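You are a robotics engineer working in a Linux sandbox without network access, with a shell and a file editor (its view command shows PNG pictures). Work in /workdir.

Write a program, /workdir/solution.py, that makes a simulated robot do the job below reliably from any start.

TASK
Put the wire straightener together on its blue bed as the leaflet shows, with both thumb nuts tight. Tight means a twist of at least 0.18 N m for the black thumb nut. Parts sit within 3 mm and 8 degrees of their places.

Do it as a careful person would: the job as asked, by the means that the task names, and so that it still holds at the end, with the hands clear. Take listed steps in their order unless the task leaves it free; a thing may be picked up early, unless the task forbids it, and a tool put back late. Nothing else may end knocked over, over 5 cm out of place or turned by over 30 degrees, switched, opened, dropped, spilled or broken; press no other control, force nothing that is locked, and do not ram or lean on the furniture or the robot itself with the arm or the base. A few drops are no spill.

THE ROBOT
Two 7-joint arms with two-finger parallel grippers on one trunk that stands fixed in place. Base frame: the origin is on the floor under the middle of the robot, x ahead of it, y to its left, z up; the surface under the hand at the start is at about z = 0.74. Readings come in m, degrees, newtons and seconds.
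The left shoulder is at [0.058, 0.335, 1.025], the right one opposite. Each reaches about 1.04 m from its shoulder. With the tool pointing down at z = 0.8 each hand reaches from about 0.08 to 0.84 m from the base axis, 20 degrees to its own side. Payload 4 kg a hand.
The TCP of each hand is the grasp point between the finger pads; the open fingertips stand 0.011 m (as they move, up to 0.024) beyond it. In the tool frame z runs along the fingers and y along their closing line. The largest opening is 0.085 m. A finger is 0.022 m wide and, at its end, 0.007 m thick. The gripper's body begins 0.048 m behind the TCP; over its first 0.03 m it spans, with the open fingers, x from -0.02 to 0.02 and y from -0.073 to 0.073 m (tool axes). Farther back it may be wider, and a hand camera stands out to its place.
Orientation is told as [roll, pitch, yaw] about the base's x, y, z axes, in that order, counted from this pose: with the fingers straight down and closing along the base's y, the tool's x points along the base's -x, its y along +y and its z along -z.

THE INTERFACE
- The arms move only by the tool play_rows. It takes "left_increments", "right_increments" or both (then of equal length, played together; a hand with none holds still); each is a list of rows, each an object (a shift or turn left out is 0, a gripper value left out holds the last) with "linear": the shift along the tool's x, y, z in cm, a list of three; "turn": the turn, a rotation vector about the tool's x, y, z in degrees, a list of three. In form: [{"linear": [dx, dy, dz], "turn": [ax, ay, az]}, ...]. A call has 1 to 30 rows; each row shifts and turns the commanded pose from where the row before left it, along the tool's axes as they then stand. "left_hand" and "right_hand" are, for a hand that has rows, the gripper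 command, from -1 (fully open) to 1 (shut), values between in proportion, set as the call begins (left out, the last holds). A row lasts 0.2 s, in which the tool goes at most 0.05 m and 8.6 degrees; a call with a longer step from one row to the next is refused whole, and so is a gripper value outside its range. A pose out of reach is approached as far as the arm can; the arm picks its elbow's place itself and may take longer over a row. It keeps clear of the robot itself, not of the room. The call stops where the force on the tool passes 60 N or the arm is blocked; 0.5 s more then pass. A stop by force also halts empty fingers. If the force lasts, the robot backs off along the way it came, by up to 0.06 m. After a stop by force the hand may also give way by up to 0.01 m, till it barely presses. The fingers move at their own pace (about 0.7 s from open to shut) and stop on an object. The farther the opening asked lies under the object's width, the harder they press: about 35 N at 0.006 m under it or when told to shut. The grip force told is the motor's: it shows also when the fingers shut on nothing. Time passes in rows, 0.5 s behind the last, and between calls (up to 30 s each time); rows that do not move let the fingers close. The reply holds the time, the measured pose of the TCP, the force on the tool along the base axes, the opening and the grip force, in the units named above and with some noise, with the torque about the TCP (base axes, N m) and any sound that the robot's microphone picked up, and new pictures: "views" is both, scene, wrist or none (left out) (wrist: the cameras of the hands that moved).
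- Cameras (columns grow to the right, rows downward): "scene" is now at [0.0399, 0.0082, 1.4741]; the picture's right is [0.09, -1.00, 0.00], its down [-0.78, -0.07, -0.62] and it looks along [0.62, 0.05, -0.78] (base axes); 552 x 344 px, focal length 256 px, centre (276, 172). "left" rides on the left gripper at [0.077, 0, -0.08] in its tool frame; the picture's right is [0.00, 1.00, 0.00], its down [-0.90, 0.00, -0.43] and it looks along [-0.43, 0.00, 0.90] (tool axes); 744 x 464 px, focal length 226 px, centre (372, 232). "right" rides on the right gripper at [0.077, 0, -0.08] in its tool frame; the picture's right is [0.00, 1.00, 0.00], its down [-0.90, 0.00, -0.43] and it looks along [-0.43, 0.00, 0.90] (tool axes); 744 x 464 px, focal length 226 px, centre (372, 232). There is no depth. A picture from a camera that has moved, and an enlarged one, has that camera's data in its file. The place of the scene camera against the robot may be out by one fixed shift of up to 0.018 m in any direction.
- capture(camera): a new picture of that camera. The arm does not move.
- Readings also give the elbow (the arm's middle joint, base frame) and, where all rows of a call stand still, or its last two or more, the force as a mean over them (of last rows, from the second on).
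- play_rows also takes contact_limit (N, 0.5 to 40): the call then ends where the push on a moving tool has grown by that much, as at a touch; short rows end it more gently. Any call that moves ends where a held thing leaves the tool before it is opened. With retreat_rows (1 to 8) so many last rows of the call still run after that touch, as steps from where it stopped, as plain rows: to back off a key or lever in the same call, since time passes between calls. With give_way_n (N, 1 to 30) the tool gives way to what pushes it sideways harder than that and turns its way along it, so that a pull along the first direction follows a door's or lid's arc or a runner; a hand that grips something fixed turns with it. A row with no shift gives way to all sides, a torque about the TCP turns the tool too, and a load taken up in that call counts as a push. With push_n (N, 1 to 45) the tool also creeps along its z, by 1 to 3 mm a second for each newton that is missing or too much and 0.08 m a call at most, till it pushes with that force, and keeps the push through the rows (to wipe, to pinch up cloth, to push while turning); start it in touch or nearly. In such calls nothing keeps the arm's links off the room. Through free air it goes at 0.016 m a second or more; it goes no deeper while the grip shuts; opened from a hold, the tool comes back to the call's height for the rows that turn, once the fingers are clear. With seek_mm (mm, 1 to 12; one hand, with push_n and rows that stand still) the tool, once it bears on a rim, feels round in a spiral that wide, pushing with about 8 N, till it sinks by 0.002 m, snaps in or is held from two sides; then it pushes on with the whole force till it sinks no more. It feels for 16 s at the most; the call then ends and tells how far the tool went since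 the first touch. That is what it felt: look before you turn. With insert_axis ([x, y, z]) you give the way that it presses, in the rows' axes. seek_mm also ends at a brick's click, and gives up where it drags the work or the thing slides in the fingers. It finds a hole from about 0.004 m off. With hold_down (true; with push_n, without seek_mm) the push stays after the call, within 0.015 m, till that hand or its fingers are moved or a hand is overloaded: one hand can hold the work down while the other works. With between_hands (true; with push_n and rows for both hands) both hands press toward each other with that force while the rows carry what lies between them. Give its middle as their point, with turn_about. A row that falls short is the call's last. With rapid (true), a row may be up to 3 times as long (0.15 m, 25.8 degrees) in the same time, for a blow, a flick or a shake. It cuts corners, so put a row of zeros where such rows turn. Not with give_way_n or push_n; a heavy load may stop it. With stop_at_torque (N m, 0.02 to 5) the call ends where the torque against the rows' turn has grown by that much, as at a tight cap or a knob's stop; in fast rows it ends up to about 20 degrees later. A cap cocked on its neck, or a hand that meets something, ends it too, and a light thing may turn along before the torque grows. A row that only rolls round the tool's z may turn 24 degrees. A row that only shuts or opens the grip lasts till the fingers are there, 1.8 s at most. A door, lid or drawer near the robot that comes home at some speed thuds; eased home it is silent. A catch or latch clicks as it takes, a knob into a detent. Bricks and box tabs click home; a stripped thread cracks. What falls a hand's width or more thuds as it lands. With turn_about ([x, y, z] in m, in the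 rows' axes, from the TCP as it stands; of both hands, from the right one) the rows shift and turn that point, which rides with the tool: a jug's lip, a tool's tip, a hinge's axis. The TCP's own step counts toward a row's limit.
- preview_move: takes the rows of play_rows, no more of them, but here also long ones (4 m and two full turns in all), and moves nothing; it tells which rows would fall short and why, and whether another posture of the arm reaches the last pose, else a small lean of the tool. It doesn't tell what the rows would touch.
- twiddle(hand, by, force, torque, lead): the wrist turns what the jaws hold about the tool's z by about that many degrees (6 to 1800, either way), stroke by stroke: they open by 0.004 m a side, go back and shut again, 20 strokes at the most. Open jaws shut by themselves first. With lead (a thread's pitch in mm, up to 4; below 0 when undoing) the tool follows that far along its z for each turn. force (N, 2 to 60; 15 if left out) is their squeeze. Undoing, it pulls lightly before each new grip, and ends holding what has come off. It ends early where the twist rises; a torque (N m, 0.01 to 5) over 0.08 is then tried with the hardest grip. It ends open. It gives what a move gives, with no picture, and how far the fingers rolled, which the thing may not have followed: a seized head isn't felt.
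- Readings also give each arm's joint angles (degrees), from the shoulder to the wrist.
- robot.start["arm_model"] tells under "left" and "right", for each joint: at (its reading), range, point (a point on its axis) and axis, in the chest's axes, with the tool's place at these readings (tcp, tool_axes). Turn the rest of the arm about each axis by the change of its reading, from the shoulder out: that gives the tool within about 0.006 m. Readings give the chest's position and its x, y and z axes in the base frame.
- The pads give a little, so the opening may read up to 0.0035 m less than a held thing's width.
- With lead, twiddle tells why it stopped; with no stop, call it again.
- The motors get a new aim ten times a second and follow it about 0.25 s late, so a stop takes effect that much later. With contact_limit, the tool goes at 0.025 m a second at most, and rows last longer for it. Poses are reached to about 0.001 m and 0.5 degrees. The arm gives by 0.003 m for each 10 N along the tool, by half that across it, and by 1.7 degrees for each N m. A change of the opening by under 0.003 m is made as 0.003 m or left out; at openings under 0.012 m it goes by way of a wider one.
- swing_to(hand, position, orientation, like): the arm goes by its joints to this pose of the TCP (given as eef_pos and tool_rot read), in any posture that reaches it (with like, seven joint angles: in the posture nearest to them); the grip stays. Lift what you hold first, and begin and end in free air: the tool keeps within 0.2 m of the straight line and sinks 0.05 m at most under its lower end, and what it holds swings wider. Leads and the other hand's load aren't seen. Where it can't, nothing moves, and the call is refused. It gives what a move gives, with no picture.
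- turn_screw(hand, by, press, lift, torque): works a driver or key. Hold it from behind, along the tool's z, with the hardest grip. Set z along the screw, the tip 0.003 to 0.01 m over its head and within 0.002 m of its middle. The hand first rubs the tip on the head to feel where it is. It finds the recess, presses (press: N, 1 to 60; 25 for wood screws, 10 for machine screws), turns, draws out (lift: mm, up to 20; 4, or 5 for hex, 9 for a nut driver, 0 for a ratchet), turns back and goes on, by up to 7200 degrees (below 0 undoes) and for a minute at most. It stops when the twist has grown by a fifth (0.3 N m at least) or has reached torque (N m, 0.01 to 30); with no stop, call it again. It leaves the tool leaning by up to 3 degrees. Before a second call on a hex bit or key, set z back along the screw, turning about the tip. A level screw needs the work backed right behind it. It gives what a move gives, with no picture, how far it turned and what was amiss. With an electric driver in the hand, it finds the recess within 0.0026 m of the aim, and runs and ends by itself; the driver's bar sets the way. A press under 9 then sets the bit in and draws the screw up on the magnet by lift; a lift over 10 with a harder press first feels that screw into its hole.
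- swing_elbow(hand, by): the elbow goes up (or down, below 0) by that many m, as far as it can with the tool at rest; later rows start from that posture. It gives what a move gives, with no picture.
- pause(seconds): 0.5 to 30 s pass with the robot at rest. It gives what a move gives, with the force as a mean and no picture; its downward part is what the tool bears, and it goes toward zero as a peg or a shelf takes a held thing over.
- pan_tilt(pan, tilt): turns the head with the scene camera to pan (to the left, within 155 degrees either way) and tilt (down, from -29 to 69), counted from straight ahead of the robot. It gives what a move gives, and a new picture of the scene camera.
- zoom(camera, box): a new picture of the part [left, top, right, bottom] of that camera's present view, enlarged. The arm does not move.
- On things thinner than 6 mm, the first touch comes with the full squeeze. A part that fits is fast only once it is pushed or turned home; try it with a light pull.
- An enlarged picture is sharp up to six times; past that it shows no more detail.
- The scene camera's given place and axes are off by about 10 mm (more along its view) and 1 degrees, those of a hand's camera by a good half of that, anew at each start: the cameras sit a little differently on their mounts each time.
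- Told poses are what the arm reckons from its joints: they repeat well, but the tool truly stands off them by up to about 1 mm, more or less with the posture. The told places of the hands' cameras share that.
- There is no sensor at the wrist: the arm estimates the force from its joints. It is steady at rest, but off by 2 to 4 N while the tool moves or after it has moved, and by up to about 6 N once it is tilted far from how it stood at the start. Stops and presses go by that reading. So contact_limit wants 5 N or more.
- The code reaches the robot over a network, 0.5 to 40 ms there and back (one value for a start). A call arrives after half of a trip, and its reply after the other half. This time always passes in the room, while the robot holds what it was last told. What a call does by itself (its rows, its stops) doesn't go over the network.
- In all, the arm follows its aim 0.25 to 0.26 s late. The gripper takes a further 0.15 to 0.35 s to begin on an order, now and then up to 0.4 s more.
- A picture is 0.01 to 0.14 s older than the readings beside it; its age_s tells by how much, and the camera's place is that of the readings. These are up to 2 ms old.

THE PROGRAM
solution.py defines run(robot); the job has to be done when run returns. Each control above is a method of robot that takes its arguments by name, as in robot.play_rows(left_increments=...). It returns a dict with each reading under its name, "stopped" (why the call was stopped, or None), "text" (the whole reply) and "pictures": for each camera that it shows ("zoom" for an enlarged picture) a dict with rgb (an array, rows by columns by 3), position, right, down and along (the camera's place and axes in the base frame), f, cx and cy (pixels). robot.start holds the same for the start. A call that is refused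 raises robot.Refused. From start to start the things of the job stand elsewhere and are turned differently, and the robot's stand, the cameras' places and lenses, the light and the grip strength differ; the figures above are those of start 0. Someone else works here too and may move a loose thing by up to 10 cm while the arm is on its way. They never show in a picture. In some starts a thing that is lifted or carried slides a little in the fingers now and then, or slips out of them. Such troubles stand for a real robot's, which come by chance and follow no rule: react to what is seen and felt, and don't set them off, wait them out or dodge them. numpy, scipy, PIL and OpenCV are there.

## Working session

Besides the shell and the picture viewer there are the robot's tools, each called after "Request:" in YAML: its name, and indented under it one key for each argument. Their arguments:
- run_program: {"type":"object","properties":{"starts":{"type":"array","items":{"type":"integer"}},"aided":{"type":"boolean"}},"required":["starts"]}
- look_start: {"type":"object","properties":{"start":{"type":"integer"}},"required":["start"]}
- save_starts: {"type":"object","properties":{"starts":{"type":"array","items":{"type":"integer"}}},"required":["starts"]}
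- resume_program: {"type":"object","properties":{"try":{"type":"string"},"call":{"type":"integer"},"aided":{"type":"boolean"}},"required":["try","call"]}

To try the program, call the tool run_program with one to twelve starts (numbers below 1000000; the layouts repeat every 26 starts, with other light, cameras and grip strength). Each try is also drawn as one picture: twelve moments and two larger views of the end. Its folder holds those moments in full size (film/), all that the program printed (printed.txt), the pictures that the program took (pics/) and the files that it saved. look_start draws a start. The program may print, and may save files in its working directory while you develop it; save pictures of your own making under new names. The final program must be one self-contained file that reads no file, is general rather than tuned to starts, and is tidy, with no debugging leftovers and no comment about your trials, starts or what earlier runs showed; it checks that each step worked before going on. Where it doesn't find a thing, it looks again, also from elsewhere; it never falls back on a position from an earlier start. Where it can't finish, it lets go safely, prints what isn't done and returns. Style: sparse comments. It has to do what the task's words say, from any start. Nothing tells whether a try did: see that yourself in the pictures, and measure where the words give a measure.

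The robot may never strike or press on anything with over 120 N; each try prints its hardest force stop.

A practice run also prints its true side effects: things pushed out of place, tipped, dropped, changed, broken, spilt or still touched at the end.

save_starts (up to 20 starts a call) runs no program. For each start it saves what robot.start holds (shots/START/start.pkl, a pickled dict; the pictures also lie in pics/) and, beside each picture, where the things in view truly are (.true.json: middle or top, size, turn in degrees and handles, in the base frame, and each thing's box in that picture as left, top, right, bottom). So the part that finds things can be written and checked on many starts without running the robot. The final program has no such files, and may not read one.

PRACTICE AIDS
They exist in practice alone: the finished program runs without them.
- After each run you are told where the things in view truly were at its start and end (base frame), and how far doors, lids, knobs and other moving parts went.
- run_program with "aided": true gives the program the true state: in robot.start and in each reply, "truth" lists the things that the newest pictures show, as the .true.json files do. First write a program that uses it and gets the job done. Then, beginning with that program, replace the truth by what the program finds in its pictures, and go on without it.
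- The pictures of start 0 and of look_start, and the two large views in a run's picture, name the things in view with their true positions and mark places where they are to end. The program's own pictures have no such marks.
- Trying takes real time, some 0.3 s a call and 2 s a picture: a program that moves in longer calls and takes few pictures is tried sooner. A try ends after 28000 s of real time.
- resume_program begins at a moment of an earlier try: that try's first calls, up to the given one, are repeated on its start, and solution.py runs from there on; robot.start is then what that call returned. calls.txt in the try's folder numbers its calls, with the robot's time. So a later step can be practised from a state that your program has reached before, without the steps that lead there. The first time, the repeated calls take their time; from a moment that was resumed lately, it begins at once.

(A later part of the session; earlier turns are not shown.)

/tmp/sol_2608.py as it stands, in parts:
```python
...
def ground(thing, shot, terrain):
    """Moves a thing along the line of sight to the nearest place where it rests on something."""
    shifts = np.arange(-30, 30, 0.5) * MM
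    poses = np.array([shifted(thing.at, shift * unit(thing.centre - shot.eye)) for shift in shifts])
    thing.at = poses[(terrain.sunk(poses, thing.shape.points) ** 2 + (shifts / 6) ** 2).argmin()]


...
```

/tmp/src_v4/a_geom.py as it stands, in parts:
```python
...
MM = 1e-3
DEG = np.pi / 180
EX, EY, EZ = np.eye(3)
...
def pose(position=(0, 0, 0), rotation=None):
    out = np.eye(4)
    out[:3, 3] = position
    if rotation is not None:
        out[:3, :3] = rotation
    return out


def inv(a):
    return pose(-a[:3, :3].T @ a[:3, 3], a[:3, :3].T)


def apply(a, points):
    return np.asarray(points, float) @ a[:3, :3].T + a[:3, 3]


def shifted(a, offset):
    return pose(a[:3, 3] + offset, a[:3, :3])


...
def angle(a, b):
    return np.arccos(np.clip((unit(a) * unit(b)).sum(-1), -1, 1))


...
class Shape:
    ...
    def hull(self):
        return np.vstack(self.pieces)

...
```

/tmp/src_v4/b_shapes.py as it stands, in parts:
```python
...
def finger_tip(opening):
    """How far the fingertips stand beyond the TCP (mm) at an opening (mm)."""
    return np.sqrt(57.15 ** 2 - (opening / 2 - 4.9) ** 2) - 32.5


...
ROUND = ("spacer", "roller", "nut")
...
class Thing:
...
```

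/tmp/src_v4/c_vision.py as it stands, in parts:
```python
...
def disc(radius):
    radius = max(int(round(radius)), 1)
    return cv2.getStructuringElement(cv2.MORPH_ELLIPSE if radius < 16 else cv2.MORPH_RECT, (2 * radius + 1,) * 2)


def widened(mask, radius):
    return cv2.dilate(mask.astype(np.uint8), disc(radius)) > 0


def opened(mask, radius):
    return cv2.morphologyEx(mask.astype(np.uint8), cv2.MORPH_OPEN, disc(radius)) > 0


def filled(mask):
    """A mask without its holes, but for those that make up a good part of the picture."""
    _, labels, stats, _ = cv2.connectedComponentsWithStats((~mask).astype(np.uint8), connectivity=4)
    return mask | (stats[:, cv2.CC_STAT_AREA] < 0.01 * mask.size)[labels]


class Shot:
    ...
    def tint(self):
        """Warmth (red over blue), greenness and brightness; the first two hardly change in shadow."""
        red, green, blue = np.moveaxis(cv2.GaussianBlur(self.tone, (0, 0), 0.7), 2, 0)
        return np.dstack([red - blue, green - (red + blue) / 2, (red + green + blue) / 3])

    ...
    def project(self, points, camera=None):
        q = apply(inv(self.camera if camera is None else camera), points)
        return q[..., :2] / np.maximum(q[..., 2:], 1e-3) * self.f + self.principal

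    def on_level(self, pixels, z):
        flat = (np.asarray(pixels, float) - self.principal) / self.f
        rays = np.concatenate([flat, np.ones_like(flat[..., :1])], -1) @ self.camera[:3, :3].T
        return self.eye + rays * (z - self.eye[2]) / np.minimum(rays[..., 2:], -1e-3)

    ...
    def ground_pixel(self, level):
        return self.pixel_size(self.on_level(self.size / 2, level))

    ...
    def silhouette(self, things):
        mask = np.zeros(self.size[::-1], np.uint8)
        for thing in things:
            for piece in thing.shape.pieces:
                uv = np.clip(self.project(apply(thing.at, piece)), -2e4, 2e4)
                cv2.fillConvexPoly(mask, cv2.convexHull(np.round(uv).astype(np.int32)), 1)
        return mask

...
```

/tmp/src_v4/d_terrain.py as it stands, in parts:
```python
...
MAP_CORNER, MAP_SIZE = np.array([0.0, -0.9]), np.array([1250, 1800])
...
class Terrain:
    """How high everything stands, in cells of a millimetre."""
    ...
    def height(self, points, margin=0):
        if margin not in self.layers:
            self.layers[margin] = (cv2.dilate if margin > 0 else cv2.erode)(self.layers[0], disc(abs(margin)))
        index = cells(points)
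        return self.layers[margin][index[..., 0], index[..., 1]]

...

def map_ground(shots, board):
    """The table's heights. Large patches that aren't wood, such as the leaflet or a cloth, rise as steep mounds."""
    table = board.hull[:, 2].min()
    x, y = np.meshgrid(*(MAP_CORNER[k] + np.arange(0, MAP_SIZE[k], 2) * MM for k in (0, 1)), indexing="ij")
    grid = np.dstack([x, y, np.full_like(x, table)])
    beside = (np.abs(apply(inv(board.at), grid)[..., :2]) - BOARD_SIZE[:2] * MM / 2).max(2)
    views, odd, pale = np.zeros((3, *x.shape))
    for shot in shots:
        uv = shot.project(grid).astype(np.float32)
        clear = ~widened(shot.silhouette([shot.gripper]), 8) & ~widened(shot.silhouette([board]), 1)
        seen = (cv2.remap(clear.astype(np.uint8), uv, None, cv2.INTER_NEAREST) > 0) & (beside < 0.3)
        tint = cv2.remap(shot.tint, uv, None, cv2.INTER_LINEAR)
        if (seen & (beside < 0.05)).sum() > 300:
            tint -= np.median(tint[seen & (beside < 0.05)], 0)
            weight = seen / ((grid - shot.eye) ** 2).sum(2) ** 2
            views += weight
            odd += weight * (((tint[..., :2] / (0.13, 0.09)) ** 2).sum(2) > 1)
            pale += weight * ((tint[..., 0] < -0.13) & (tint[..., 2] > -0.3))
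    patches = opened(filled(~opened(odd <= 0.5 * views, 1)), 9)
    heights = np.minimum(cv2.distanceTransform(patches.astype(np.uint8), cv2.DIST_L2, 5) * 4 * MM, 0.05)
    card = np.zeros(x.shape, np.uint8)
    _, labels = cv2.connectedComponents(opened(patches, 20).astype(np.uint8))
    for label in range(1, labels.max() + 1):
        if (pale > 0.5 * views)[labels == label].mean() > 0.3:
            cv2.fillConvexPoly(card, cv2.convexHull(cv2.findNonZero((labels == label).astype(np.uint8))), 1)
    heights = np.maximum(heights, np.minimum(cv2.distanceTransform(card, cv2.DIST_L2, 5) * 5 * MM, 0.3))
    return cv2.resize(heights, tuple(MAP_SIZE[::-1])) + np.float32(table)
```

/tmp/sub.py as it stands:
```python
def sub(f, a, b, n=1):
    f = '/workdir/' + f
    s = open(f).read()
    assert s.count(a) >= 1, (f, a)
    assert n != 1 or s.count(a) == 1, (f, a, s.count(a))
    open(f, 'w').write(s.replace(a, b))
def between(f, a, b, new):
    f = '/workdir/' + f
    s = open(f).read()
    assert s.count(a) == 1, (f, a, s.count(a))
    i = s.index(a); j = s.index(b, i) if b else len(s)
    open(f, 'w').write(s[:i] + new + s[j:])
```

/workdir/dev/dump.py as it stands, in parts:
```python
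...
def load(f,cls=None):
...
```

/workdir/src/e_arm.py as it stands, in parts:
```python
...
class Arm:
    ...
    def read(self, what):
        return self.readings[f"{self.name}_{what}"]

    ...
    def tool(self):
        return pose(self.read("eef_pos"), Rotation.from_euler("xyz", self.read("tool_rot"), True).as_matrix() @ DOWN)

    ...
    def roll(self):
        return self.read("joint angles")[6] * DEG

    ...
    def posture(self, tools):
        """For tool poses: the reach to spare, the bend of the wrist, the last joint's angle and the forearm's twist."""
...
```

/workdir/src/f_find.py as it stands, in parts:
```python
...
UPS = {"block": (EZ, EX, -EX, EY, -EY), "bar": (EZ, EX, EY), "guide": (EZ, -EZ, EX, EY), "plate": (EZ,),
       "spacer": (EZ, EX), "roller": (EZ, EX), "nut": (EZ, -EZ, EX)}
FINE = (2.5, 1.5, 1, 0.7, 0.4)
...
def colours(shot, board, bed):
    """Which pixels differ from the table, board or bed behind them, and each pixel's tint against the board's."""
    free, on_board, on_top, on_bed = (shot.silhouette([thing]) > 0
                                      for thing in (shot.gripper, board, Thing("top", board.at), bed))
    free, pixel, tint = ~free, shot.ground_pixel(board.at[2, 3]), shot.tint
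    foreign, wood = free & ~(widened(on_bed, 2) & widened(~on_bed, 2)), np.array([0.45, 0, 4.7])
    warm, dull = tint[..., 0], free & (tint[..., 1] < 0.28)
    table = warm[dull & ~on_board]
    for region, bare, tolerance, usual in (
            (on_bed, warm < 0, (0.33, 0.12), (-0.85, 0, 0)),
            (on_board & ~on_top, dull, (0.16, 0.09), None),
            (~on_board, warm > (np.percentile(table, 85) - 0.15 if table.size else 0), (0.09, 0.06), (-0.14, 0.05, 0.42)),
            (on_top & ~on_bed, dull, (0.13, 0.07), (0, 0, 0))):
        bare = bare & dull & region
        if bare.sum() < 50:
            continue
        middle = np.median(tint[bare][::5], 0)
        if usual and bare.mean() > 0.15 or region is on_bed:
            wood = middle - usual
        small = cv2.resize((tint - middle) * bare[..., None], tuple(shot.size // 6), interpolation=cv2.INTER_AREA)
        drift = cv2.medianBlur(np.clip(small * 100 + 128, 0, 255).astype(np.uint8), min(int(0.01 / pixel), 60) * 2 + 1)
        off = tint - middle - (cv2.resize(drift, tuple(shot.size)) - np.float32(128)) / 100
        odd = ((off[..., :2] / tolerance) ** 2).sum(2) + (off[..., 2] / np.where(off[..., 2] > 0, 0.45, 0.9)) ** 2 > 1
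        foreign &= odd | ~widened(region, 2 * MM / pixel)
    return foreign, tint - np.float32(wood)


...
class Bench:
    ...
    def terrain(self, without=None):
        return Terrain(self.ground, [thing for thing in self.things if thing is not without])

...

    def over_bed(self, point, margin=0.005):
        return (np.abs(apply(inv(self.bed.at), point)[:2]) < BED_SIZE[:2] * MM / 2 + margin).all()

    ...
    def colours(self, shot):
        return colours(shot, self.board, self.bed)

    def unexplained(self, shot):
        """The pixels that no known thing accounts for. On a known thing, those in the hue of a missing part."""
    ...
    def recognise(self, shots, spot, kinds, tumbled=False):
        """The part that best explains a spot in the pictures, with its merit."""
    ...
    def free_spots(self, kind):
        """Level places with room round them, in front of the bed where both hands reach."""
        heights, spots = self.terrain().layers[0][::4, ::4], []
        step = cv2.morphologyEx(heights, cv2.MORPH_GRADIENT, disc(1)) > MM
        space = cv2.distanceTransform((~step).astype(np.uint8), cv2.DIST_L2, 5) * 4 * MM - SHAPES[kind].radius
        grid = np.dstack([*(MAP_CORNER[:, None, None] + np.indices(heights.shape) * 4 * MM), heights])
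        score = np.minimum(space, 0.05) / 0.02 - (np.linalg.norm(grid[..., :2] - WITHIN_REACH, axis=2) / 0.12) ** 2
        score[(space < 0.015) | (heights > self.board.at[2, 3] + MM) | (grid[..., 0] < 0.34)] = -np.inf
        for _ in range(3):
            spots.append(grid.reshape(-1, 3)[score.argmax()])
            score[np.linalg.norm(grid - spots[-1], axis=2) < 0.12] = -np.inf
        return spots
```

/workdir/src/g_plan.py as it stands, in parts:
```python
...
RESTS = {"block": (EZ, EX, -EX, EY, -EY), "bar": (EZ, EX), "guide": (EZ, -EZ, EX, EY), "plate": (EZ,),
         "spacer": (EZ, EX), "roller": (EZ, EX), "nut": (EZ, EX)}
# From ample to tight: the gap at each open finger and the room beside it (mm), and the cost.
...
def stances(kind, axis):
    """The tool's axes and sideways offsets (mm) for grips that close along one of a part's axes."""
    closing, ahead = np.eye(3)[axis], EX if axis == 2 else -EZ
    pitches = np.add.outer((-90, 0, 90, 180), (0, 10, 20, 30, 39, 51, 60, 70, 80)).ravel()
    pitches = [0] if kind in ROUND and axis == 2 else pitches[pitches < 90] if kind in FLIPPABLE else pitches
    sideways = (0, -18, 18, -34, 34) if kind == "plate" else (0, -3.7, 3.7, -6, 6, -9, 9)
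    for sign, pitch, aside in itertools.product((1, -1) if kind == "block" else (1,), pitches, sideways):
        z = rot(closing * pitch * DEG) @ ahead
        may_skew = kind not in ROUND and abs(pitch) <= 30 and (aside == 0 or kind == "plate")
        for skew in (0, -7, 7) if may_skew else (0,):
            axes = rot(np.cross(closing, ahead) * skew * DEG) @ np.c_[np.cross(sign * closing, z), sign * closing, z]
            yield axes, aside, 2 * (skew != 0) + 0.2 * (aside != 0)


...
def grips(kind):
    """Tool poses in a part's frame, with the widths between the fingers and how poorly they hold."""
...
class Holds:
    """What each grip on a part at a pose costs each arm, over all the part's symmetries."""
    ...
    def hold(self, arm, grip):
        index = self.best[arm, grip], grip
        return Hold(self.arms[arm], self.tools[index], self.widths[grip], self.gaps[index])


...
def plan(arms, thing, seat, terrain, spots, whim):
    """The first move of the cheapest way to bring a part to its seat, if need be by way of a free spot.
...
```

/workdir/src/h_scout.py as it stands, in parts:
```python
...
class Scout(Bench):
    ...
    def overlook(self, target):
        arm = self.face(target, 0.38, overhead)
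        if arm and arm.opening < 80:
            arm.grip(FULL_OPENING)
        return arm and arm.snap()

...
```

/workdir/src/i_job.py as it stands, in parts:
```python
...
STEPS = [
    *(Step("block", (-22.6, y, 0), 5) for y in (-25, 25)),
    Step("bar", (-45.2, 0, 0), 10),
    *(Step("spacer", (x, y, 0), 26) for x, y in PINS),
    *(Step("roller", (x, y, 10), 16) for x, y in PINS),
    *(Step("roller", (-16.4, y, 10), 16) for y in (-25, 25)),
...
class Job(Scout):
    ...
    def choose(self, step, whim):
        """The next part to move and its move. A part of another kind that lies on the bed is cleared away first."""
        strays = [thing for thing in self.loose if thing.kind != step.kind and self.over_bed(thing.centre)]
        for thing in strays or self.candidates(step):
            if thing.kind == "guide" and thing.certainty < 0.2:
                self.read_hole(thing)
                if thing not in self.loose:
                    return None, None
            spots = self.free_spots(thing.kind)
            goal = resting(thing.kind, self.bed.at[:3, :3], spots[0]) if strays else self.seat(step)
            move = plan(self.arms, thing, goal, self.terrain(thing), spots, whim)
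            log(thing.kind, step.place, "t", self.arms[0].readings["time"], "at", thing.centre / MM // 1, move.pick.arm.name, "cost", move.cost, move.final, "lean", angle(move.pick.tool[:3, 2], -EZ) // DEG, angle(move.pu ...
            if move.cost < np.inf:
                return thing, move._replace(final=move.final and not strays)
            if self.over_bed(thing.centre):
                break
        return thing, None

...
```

View /tmp/m1.png

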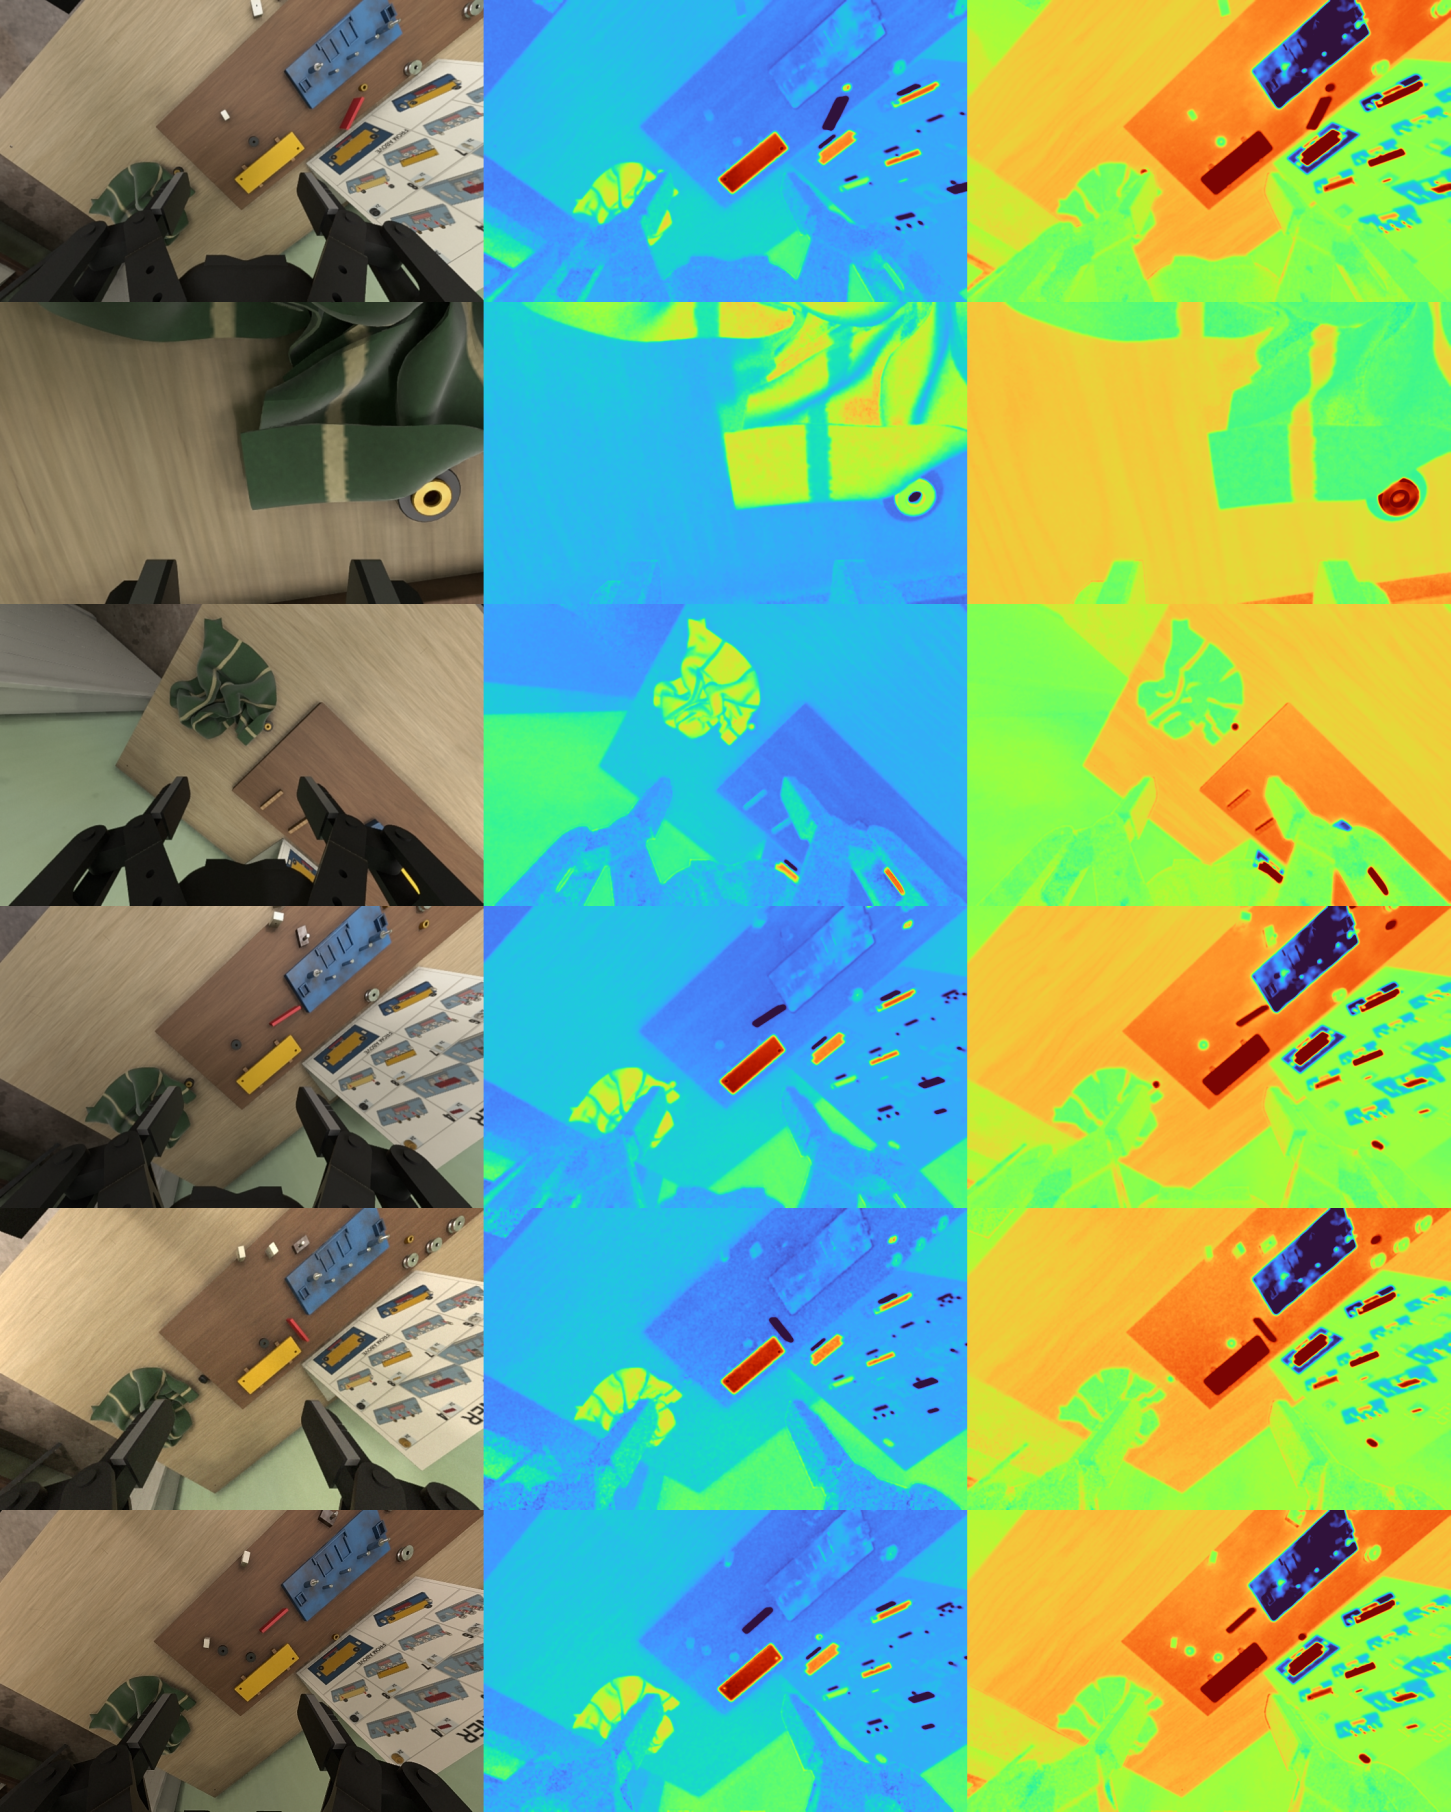

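```bash
cd /workdir && cat > /tmp/ed.py <<'EOF'
exec(open('/tmp/sub.py').read())
F='src/f_find.py'; D='src/d_terrain.py'; J='src/i_job.py'
sub(D,'''def map_ground(shots, board):
    """The table's heights. Large patches that aren't wood, such as the leaflet or a cloth, rise as steep mounds."""
    table = board.hull[:, 2].min()
    x, y = np.meshgrid(*(MAP_CORNER[k] + np.arange(0, MAP_SIZE[k], 2) * MM for k in (0, 1)), indexing="ij")
    grid = np.dstack([x, y, np.full_like(x, table)])
''','''def map_grid(level, step):
    x, y = np.meshgrid(*(MAP_CORNER[k] + np.arange(0, MAP_SIZE[k], step) * MM for k in (0, 1)), indexing="ij")
    return np.dstack([x, y, np.full_like(x, level)])


def depth_in(mask):
    return cv2.distanceTransform(mask.astype(np.uint8), cv2.DIST_L2, 5)


def cloth_in(tint, pixel):
    """The pixels of the green cloth, with its stripes and folds."""
    green = opened((tint[..., 1] > 0.17) & (tint[..., 0] < 0), MM / pixel)
    _, labels, stats, _ = cv2.connectedComponentsWithStats((~opened(~green, 7 * MM / pixel)).astype(np.uint8))
    return filled((labels > 0) & (stats[:, cv2.CC_STAT_AREA] * (pixel / MM) ** 2 > 500)[labels])


def map_ground(shots, board):
    """The table's heights. Large patches that are neither wood nor cloth, such as the leaflet, rise as steep mounds."""
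    table = board.hull[:, 2].min()
    grid = map_grid(table, 2)
''')
sub(D,'views, odd, pale = np.zeros((3, *x.shape))','views, odd, pale = np.zeros((3, *beside.shape))')
sub(D,'''            odd += weight * (((tint[..., :2] / (0.13, 0.09)) ** 2).sum(2) > 1)
''','''            cloth = cloth_in(tint + (-0.14, 0.07, 0), 2 * MM) & (tint[..., 2] < -0.3)
            odd += weight * ~widened(cloth, 3) * (((tint[..., :2] / (0.13, 0.09)) ** 2).sum(2) > 1)
''')
sub(D,'np.minimum(cv2.distanceTransform(patches.astype(np.uint8), cv2.DIST_L2, 5) * 4 * MM, 0.05)','np.minimum(depth_in(patches) * 4 * MM, 0.05)')
sub(D,'card = np.zeros(x.shape, np.uint8)','card = np.zeros(beside.shape, np.uint8)')
sub(D,'np.minimum(cv2.distanceTransform(card, cv2.DIST_L2, 5) * 5 * MM, 0.3)','np.minimum(depth_in(card) * 5 * MM, 0.3)')
sub(F,'''    return foreign, tint - np.float32(wood)
''','''    tint -= np.float32(wood)
    return foreign & (on_board | ~widened(cloth_in(tint, pixel), MM / pixel)), tint
''')
sub(F,'''    def over_bed(''','''    def map_cloth(self, shot):
        """Raises the ground where a picture shows the cloth from above."""
        table = self.ground.min()
        grid = map_grid(table + 0.01, 1)
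        mask = cloth_in(self.colours(shot)[1], shot.ground_pixel(table)) & (shot.silhouette([self.board]) == 0)
        cloth = cv2.remap(mask.astype(np.uint8), shot.project(grid).astype(np.float32), None, cv2.INTER_NEAREST) > 0
        cloth &= angle(grid - shot.eye, -EZ) < 25 * DEG
        self.ground = np.maximum(self.ground, table + cloth * np.minimum(15 + depth_in(cloth), 40) * np.float32(MM))

    def over_bed(''')
sub(F,'space = cv2.distanceTransform((~step).astype(np.uint8), cv2.DIST_L2, 5) * 4 * MM','space = depth_in(~step) * 4 * MM')
sub(F,'grid = np.dstack([*(MAP_CORNER[:, None, None] + np.indices(heights.shape) * 4 * MM), heights])','grid = map_grid(0, 4) + heights[..., None] * EZ')
sub(J,'''            spots = self.free_spots(thing.kind)
            goal''','''            if thing.hull[:, 2].min() < self.board.at[2, 3] - 5 * MM and (wide := self.overlook(thing.centre)):
                self.map_cloth(wide)
            spots = self.free_spots(thing.kind)
            goal''')
sub('src/g_plan.py','"nut": (EZ, EX)}','"nut": (EZ, -EZ, EX)}')
EOF
python3 /tmp/ed.py; ./build.sh; cat > /tmp/v8.py <<'EOF'
from dump import *
import time
st=pickle.load(open('/workdir/shots/8/start.pkl','rb'))
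J=Job(types.SimpleNamespace(start=st))
L=lambda n: load(glob.glob(f'/workdir/runs/028_start8/d{n}_*.pk')[0])
B,(s26,),d=L('026'); s25=L('025')[1][0]
wides=[L(n)[1][0] for n in ('001','002','003')]
B.ground=map_ground(wides,B.board); B.map_cloth(s26); print(B.ground.dtype)
ims=[]
for s in (wides[2],s25,s26,L('030')[1][0]):
    table=B.ground.min()
    behind = s.on_level(np.dstack(np.indices(s.size[::-1])[::-1]), table+0.01)
    mound = (Terrain(B.ground).height(behind) > table + MM) & (s.silhouette([B.board]) == 0)
    im=s.rgb.copy(); u=B.unexplained(s); im[u]=im[u]//2+np.array([0,0,127],np.uint8)
    e=mound^cv2.erode(mound.astype(np.uint8),disc(1)).astype(bool); im[e]=(255,0,0)
    print([(np.round(p/MM),round(r/MM)) for p,r in B.spots(s)][:5])
    ims.append(im)
import PIL.Image as I
I.fromarray(np.vstack([np.hstack(ims[:2]),np.hstack(ims[2:4])])).save('/tmp/m1.png')
spot=B.spots(s25)[0][0]
m,t=B.recognise([s25],spot,['nut']); print(m,t.centre/MM,t.at[:3,2],t.certainty)
B.loose.append(t)
seat=B.bed.at@pose(np.array(STEPS[14].place)*MM)
t0=time.time();m=plan(J.arms,t,seat,B.terrain(t),B.free_spots('nut'),0); print(m.cost,m.final,m.pick.gap,m.put.gap,time.time()-t0)
print(np.round(m.pick.tool,3), m.at[:3,2])
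EOF
/tmp/py /tmp/v8.py
```

```text
float32
[(array([776., 252., 765.]), 26), (array([799.,  87., 765.]), 25), (array([757., -34., 765.]), 14), (array([ 757., -327.,  765.]), 95), (array([ 621., -164.,  765.]), 8)]
[(array([ 610., -528.,  747.]), 12), (array([ 669., -593.,  747.]), 6), (array([ 739., -624.,  747.]), 8)]
[(array([ 607., -537.,  747.]), 32), (array([ 534., -605.,  747.]), 27), (array([ 664., -591.,  747.]), 6), (array([ 744., -631.,  747.]), 13), (array([ 659., -695.,  747.]), 92)]
[(array([ 532., -592.,  747.]), 25), (array([ 611., -662.,  747.]), 22)]
0.41813782081057715 [ 612.13304269 -530.4144774   747.72913083] [ 2.58588068e-04 -3.28258208e-04 -9.99999913e-01] 0.588333207672251
23.422283425489617 False 2.3 6.0 10.529716730117798
[[ 0.163 -0.966  0.201  0.608]
 [-0.608 -0.259 -0.751 -0.517]
 [ 0.777 -0.    -0.629  0.765]
 [ 0.     0.     0.     1.   ]] [ 8.66025404e-01 -5.00000000e-01  1.57109948e-12]
```

View /tmp/m1.png

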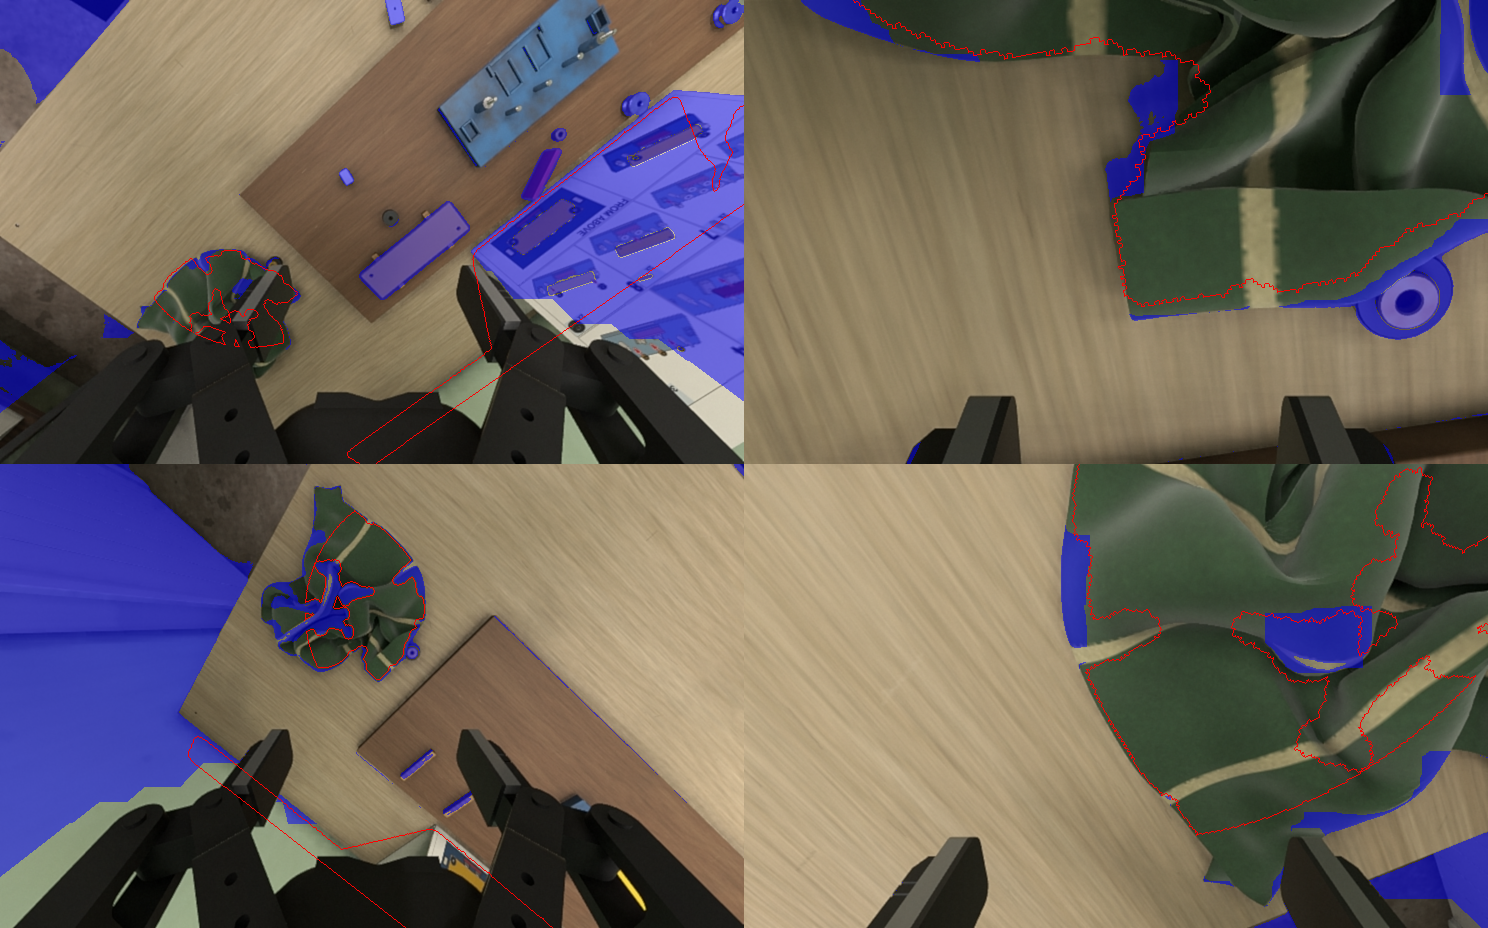

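```bash
cd /workdir && cat > /tmp/ed.py <<'EOF'
exec(open('/tmp/sub.py').read())
F='src/f_find.py'; D='src/d_terrain.py'; J='src/i_job.py'
sub(D,'''    _, labels, stats, _ = cv2.connectedComponentsWithStats((~opened(~green, 7 * MM / pixel)).astype(np.uint8))
    return filled((labels > 0) & (stats[:, cv2.CC_STAT_AREA] * (pixel / MM) ** 2 > 500)[labels])
''','''    _, labels, stats, _ = cv2.connectedComponentsWithStats((~opened(~green, 14 * MM / pixel)).astype(np.uint8))
    large = (labels > 0) & (stats[:, cv2.CC_STAT_AREA] * (pixel / MM) ** 2 > 500)[labels]
    return filled(widened(large, 2.7 * MM / pixel))
''')
sub(D,'~widened(cloth, 3)','~widened(cloth, 2)')
sub(F,'~widened(cloth_in(tint, pixel), MM / pixel)','~cloth_in(tint, pixel)')
EOF
python3 /tmp/ed.py; ./build.sh; /tmp/py /tmp/v8.py; cat > /tmp/v10.py <<'EOF'
from dump import *
import time
st=pickle.load(open('/workdir/shots/1/start.pkl','rb'))
J=Job(types.SimpleNamespace(start=st))
f=sorted(glob.glob('/workdir/runs/028_start1/d*_hand.pk'))[-1]; print(f)
B,_,d=load(f); B.ground=np.load('/workdir/runs/028_start1/ground.npz')['ground']
t=[t for t in B.loose if t.kind=='plate'][0]
print([k.kind for k in B.loose], len(B.seats))
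seat=B.bed.at@pose(np.array(STEPS[13].place)*MM)
ter=B.terrain(t)
pick=Holds(J.arms,'plate',t.at,ter,62); put=Holds(J.arms,'plate',seat,ter,32); poor=grips('plate')[2]; tab=grips('plate')[0]
print(np.isfinite(pick.costs).sum(1), np.isfinite(put.costs).sum(1))
for a in (0,1):
  for g in np.argsort(pick.costs[a]+poor)[:12]:
    if np.isfinite(pick.costs[a,g]):
        h=pick.hold(a,g)
        print(a,round(pick.costs[a,g],1),round(poor[g],1),put.costs[:,g].round(1),np.round(tab[g][:3,2],2),np.round(tab[g][:3,3]/MM),h.gap,np.round(J.arms[a].posture(h.tool[None])[0]/MM))
EOF
/tmp/py /tmp/v10.py
```

```text
float32
[(array([776., 252., 765.]), 26), (array([799.,  87., 765.]), 25), (array([757., -34., 765.]), 14), (array([ 757., -327.,  765.]), 95), (array([ 621., -164.,  765.]), 8)]
[(array([ 610., -527.,  747.]), 11), (array([ 740., -625.,  747.]), 7)]
[(array([ 610., -533.,  747.]), 17), (array([ 529., -599.,  747.]), 25), (array([ 741., -729.,  747.]), 16)]
[(array([ 531., -591.,  747.]), 23)]
0.3986689315647714 [ 612.11660022 -530.38678468  747.67644866] [ 2.50349111e-04 -2.97149258e-04 -9.99999925e-01] 0.5871315961276632
23.685990371885698 False 2.3 6.0 11.253148794174194
[[ 0.163 -0.966  0.202  0.608]
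 [-0.608 -0.259 -0.751 -0.516]
 [ 0.777 -0.    -0.629  0.766]
 [ 0.     0.     0.     1.   ]] [ 8.66025404e-01 -5.00000000e-01  1.57095072e-12]
/workdir/runs/028_start1/d020_hand.pk
['nut', 'plate', 'nut'] 12
[  0 188] [119  40]
1 0.5 2.0 [inf inf] [ 0.12  0.   -0.99] [-1.  0. 15.] 6.0 [24.]
1 0.3 2.3 [inf inf] [ 0.12  0.17 -0.98] [-2. -2. 16.] 6.0 [30.]
1 0.3 2.3 [inf inf] [-0.12 -0.17 -0.98] [ 2.  2. 16.] 6.0 [30.]
1 0.5 2.2 [inf inf] [-0.12  0.   -0.99] [ 1.  0. 15.] 6.0 [24.]
1 0.5 2.2 [inf inf] [ 0.12  0.17 -0.98] [-1. -2. 15.] 6.0 [29.]
1 0.5 2.2 [inf inf] [-0.12 -0.17 -0.98] [ 1.  2. 15.] 6.0 [29.]
1 0.4 2.2 [inf inf] [-0.11 -0.34 -0.93] [ 2.  5. 16.] 6.0 [30.]
1 0.4 2.2 [inf inf] [ 0.11  0.34 -0.93] [-2. -5. 16.] 6.0 [30.]
1 0.4 2.3 [inf inf] [-0.11 -0.34 -0.93] [ 2.  5. 17.] 6.0 [30.]
1 0.4 2.3 [inf inf] [ 0.11  0.34 -0.93] [-2. -5. 17.] 6.0 [30.]
1 0.3 2.4 [inf inf] [-0.12 -0.17 -0.98] [ 2.  3. 17.] 6.0 [30.]
1 0.3 2.4 [inf inf] [ 0.12  0.17 -0.98] [-2. -3. 17.] 6.0 [30.]
```

View /tmp/m1.png

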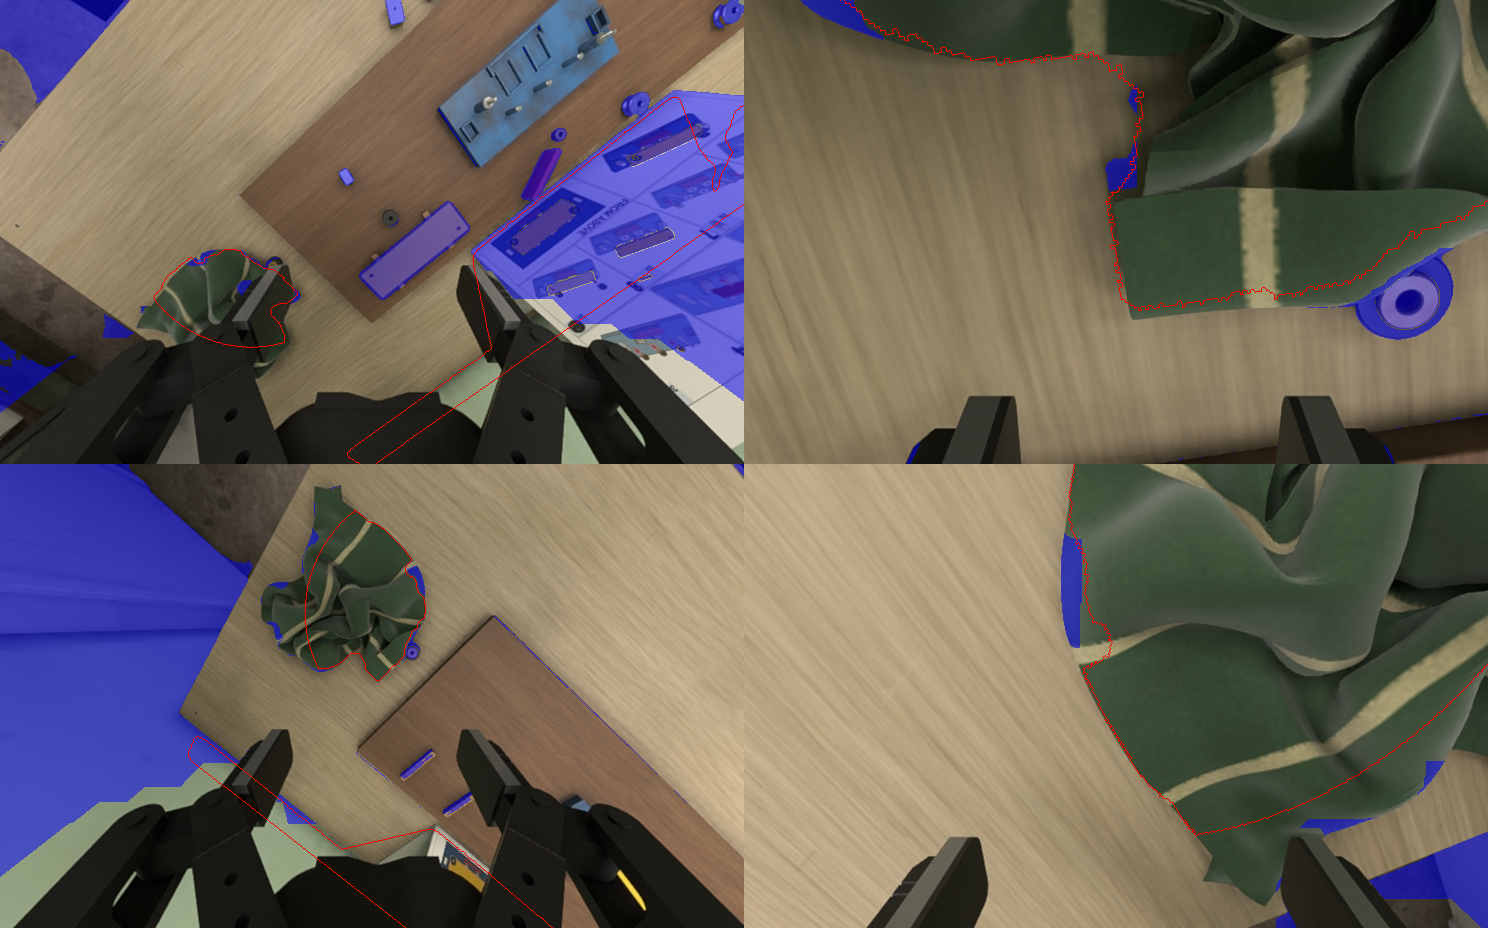

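```bash
cd /workdir && cat > /tmp/ed.py <<'EOF'
exec(open('/tmp/sub.py').read())
sub('src/g_plan.py','(0, -18, 18, -34, 34) if','(0, -18, 18, -34, 34, -54, 54) if')
sub('src/f_find.py','''        cloth &= angle(grid - shot.eye, -EZ) < 25 * DEG
''','''        cloth = widened(cloth, 2) & (angle(grid - shot.eye, -EZ) < 25 * DEG)
''')
EOF
python3 /tmp/ed.py; ./build.sh; /tmp/py /tmp/v8.py | tail -6; cat > /tmp/v10.py <<'EOF'
from dump import *
import time
st=pickle.load(open('/workdir/shots/1/start.pkl','rb'))
J=Job(types.SimpleNamespace(start=st))
f=sorted(glob.glob('/workdir/runs/028_start1/d*_hand.pk'))[-1]; print(f)
B,_,d=load(f); g0=np.load('/workdir/runs/028_start1/ground.npz')['ground']
B.seats[STEPS[12]]=Thing('guide',B.bed.at@pose(np.array(STEPS[12].place)*MM))
t=[t for t in B.loose if t.kind=='plate'][0]
base=[(x,x.at.copy()) for x in B.things]
for dx,dy in itertools.product((10,0,-25,-50,-100),(-150,-100,-50,0,50,100)):
    for x,a in base: x.at=shifted(a,np.array([dx,dy,0])*MM)
    B.ground=np.roll(g0,(dx,dy),(0,1))
    seat=B.bed.at@pose(np.array(STEPS[13].place)*MM)
    m=plan(J.arms,t,seat,B.terrain(t),B.free_spots('plate'),0)
    g=inv(t.at)@m.pick.tool
    print(dx,dy,round(m.cost,1),m.final,m.pick.arm.name,m.pick.gap,m.put.gap,np.round(g[:3,2],2),[np.round(apply(g,np.array([x,s*28,finger_tip(56)])*MM)/MM,1)[1:].tolist() for x in (-11,11) for s in (-1,1)])
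EOF
/tmp/py /tmp/v10.py
```

```text
0.3986689315647714 [ 612.11660022 -530.38678468  747.67644866] [ 2.50349111e-04 -2.97149258e-04 -9.99999925e-01] 0.5871315961276632
26.507251900697 False 6.0 6.0 9.60420536994934
[[ 0.5   -0.866  0.     0.608]
 [-0.866 -0.5   -0.    -0.523]
 [ 0.    -0.    -1.     0.766]
 [ 0.     0.     0.     1.   ]] [-2.00009204e-06 -5.19728852e-17 -1.00000000e+00]
/workdir/runs/028_start1/d020_hand.pk
10 -150 7.6 True right 6.0 6.0 [ 0.11 -0.34 -0.93] [[7.9, 0.9], [7.9, 7.8], [28.6, -6.5], [28.6, 0.3]]
10 -100 9.0 True right 6.0 6.0 [ 0.11 -0.34 -0.93] [[7.9, 0.9], [7.9, 7.8], [28.6, -6.5], [28.6, 0.3]]
10 -50 inf True left 0.0 0.0 [ 0.   -0.78 -0.63] [[-3.8, 14.1], [-3.8, 14.1], [10.0, -3.0], [10.0, -3.0]]
10 0 inf True left 0.0 0.0 [ 0.   -0.78 -0.63] [[-3.8, 14.1], [-3.8, 14.1], [10.0, -3.0], [10.0, -3.0]]
10 50 inf True left 0.0 0.0 [ 0.   -0.78 -0.63] [[-3.8, 14.1], [-3.8, 14.1], [10.0, -3.0], [10.0, -3.0]]
10 100 inf True left 0.0 0.0 [ 0.   -0.78 -0.63] [[-3.8, 14.1], [-3.8, 14.1], [10.0, -3.0], [10.0, -3.0]]
0 -150 6.8 True right 6.0 6.0 [ 0.11 -0.34 -0.93] [[28.6, 0.3], [28.6, -6.5], [7.9, 7.8], [7.9, 0.9]]
0 -100 7.4 True right 6.0 6.0 [ 0.11 -0.34 -0.93] [[28.6, 0.3], [28.6, -6.5], [7.9, 7.8], [7.9, 0.9]]
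0 -50 9.4 True right 6.0 6.0 [ 0.11 -0.34 -0.93] [[7.9, 0.9], [7.9, 7.8], [28.6, -6.5], [28.6, 0.3]]
0 0 inf True left 0.0 0.0 [ 0.   -0.78 -0.63] [[-3.8, 14.1], [-3.8, 14.1], [10.0, -3.0], [10.0, -3.0]]
0 50 inf True left 0.0 0.0 [ 0.   -0.78 -0.63] [[-3.8, 14.1], [-3.8, 14.1], [10.0, -3.0], [10.0, -3.0]]
0 100 inf True left 0.0 0.0 [ 0.   -0.78 -0.63] [[-3.8, 14.1], [-3.8, 14.1], [10.0, -3.0], [10.0, -3.0]]
-25 -150 1.3 True right 6.0 6.0 [ 0.  0. -1.] [[-11.0, 0.0], [-11.0, 0.0], [11.0, 0.0], [11.0, 0.0]]
-25 -100 1.2 True right 6.0 6.0 [ 0.  0. -1.] [[-11.0, 0.0], [-11.0, 0.0], [11.0, 0.0], [11.0, 0.0]]
-25 -50 1.9 True right 6.0 6.0 [-0.    0.17 -0.98] [[-10.7, 0.1], [-10.7, 0.1], [11.0, 3.9], [11.0, 3.9]]
-25 0 2.3 True right 6.0 6.0 [-0.    0.17 -0.98] [[-10.7, 0.1], [-10.7, 0.1], [11.0, 3.9], [11.0, 3.9]]
-25 50 2.8 True right 6.0 6.0 [-0.    0.34 -0.94] [[-10.7, 0.2], [-10.7, 0.2], [10.0, 7.7], [10.0, 7.7]]
-25 100 3.8 True right 6.0 6.0 [ 0.    0.5  -0.87] [[8.0, 11.1], [8.0, 11.1], [-11.0, 0.1], [-11.0, 0.1]]
-50 -150 0.3 True right 6.0 6.0 [ 0.  0. -1.] [[-11.0, 0.0], [-11.0, 0.0], [11.0, 0.0], [11.0, 0.0]]
-50 -100 0.3 True right 6.0 6.0 [ 0.  0. -1.] [[-11.0, 0.0], [-11.0, 0.0], [11.0, 0.0], [11.0, 0.0]]
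-50 -50 0.3 True right 6.0 6.0 [ 0.  0. -1.] [[-11.0, 0.0], [-11.0, 0.0], [11.0, 0.0], [11.0, 0.0]]
-50 0 1.0 True right 6.0 6.0 [-0.    0.17 -0.98] [[-10.7, 0.1], [-10.7, 0.1], [11.0, 3.9], [11.0, 3.9]]
-50 50 1.6 True right 6.0 6.0 [-0.    0.17 -0.98] [[-10.7, 0.1], [-10.7, 0.1], [11.0, 3.9], [11.0, 3.9]]
-50 100 2.1 True right 6.0 6.0 [-0.    0.34 -0.94] [[-10.7, 0.2], [-10.7, 0.2], [10.0, 7.7], [10.0, 7.7]]
-100 -150 0.3 True right 6.0 6.0 [ 0.  0. -1.] [[-11.0, -0.0], [-11.0, -0.0], [11.0, -0.0], [11.0, -0.0]]
-100 -100 0.3 True right 6.0 6.0 [ 0.  0. -1.] [[-11.0, -0.0], [-11.0, -0.0], [11.0, -0.0], [11.0, -0.0]]
-100 -50 0.3 True right 6.0 6.0 [ 0.  0. -1.] [[-11.0, -0.0], [-11.0, -0.0], [11.0, -0.0], [11.0, -0.0]]
-100 0 0.3 True right 6.0 6.0 [ 0.  0. -1.] [[-11.0, -0.0], [-11.0, -0.0], [11.0, -0.0], [11.0, -0.0]]
-100 50 0.5 True right 6.0 6.0 [ 0.  0. -1.] [[-11.0, 0.0], [-11.0, 0.0], [11.0, 0.0], [11.0, 0.0]]
-100 100 1.1 True right 6.0 6.0 [-0.    0.17 -0.98] [[-10.7, 0.1], [-10.7, 0.1], [11.0, 3.9], [11.0, 3.9]]
```

```bash
cd /workdir && cat > /tmp/ed.py <<'EOF'
exec(open('/tmp/sub.py').read())
sub('src/g_plan.py','''        may_skew = kind not in ROUND and abs(pitch) <= 30 and (aside == 0 or kind == "plate")
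        for skew in (0, -7, 7) if may_skew else (0,):
''','''        skews = (0, -4, 4, -7, 7) if kind == "plate" else (0,) if kind in ROUND or aside else (0, -7, 7)
        for skew in skews if abs(pitch) <= 30 else (0,):
''')
sub('src/g_plan.py','2 * (skew != 0) + 0.2','abs(skew) / 3.5 + 0.2')
EOF
python3 /tmp/ed.py; ./build.sh; sed -i 's/(10,0,-25,-50,-100)/(10,0,-50)/' /tmp/v10.py; /tmp/py /tmp/v10.py
```

```text
/workdir/runs/028_start1/d020_hand.pk
10 -150 7.6 True right 6.0 6.0 [ 0.11 -0.34 -0.93] [[7.9, 0.9], [7.9, 7.8], [28.6, -6.5], [28.6, 0.3]]
10 -100 9.0 True right 6.0 6.0 [ 0.11 -0.34 -0.93] [[7.9, 0.9], [7.9, 7.8], [28.6, -6.5], [28.6, 0.3]]
10 -50 inf True left 0.0 0.0 [ 0.   -0.78 -0.63] [[-3.8, 14.1], [-3.8, 14.1], [10.0, -3.0], [10.0, -3.0]]
10 0 inf True left 0.0 0.0 [ 0.   -0.78 -0.63] [[-3.8, 14.1], [-3.8, 14.1], [10.0, -3.0], [10.0, -3.0]]
10 50 inf True left 0.0 0.0 [ 0.   -0.78 -0.63] [[-3.8, 14.1], [-3.8, 14.1], [10.0, -3.0], [10.0, -3.0]]
10 100 inf True left 0.0 0.0 [ 0.   -0.78 -0.63] [[-3.8, 14.1], [-3.8, 14.1], [10.0, -3.0], [10.0, -3.0]]
0 -150 4.3 True right 6.0 6.0 [ 0.07  0.   -1.  ] [[-11.0, -0.9], [-11.0, 3.0], [11.0, -0.9], [11.0, 3.0]]
0 -100 4.1 True right 6.0 6.0 [ 0.07  0.   -1.  ] [[-11.0, -0.9], [-11.0, 3.0], [11.0, -0.9], [11.0, 3.0]]
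0 -50 4.9 True right 6.0 6.0 [ 0.07  0.17 -0.98] [[-10.8, -0.9], [-10.8, 3.0], [10.8, 3.0], [10.8, 6.9]]
0 0 5.1 True right 6.0 3.5 [ 0.07  0.34 -0.94] [[-10.3, -2.7], [-10.3, 1.2], [10.3, 4.8], [10.3, 8.7]]
0 50 5.4 True right 6.0 3.5 [ 0.07  0.34 -0.94] [[-10.3, -2.7], [-10.3, 1.2], [10.3, 4.8], [10.3, 8.7]]
0 100 7.1 True right 6.0 3.5 [ 0.06  0.5  -0.86] [[9.0, 11.3], [9.0, 7.4], [-10.0, 0.3], [-10.0, -3.6]]
-50 -150 0.3 True right 6.0 6.0 [ 0.  0. -1.] [[-11.0, 0.0], [-11.0, 0.0], [11.0, 0.0], [11.0, 0.0]]
-50 -100 0.3 True right 6.0 6.0 [ 0.  0. -1.] [[-11.0, 0.0], [-11.0, 0.0], [11.0, 0.0], [11.0, 0.0]]
-50 -50 0.3 True right 6.0 6.0 [ 0.  0. -1.] [[-11.0, 0.0], [-11.0, 0.0], [11.0, 0.0], [11.0, 0.0]]
-50 0 1.0 True right 6.0 6.0 [-0.    0.17 -0.98] [[-10.7, 0.1], [-10.7, 0.1], [11.0, 3.9], [11.0, 3.9]]
-50 50 1.6 True right 6.0 6.0 [-0.    0.17 -0.98] [[-10.7, 0.1], [-10.7, 0.1], [11.0, 3.9], [11.0, 3.9]]
-50 100 2.1 True right 6.0 6.0 [-0.    0.34 -0.94] [[-10.7, 0.2], [-10.7, 0.2], [10.0, 7.7], [10.0, 7.7]]
```

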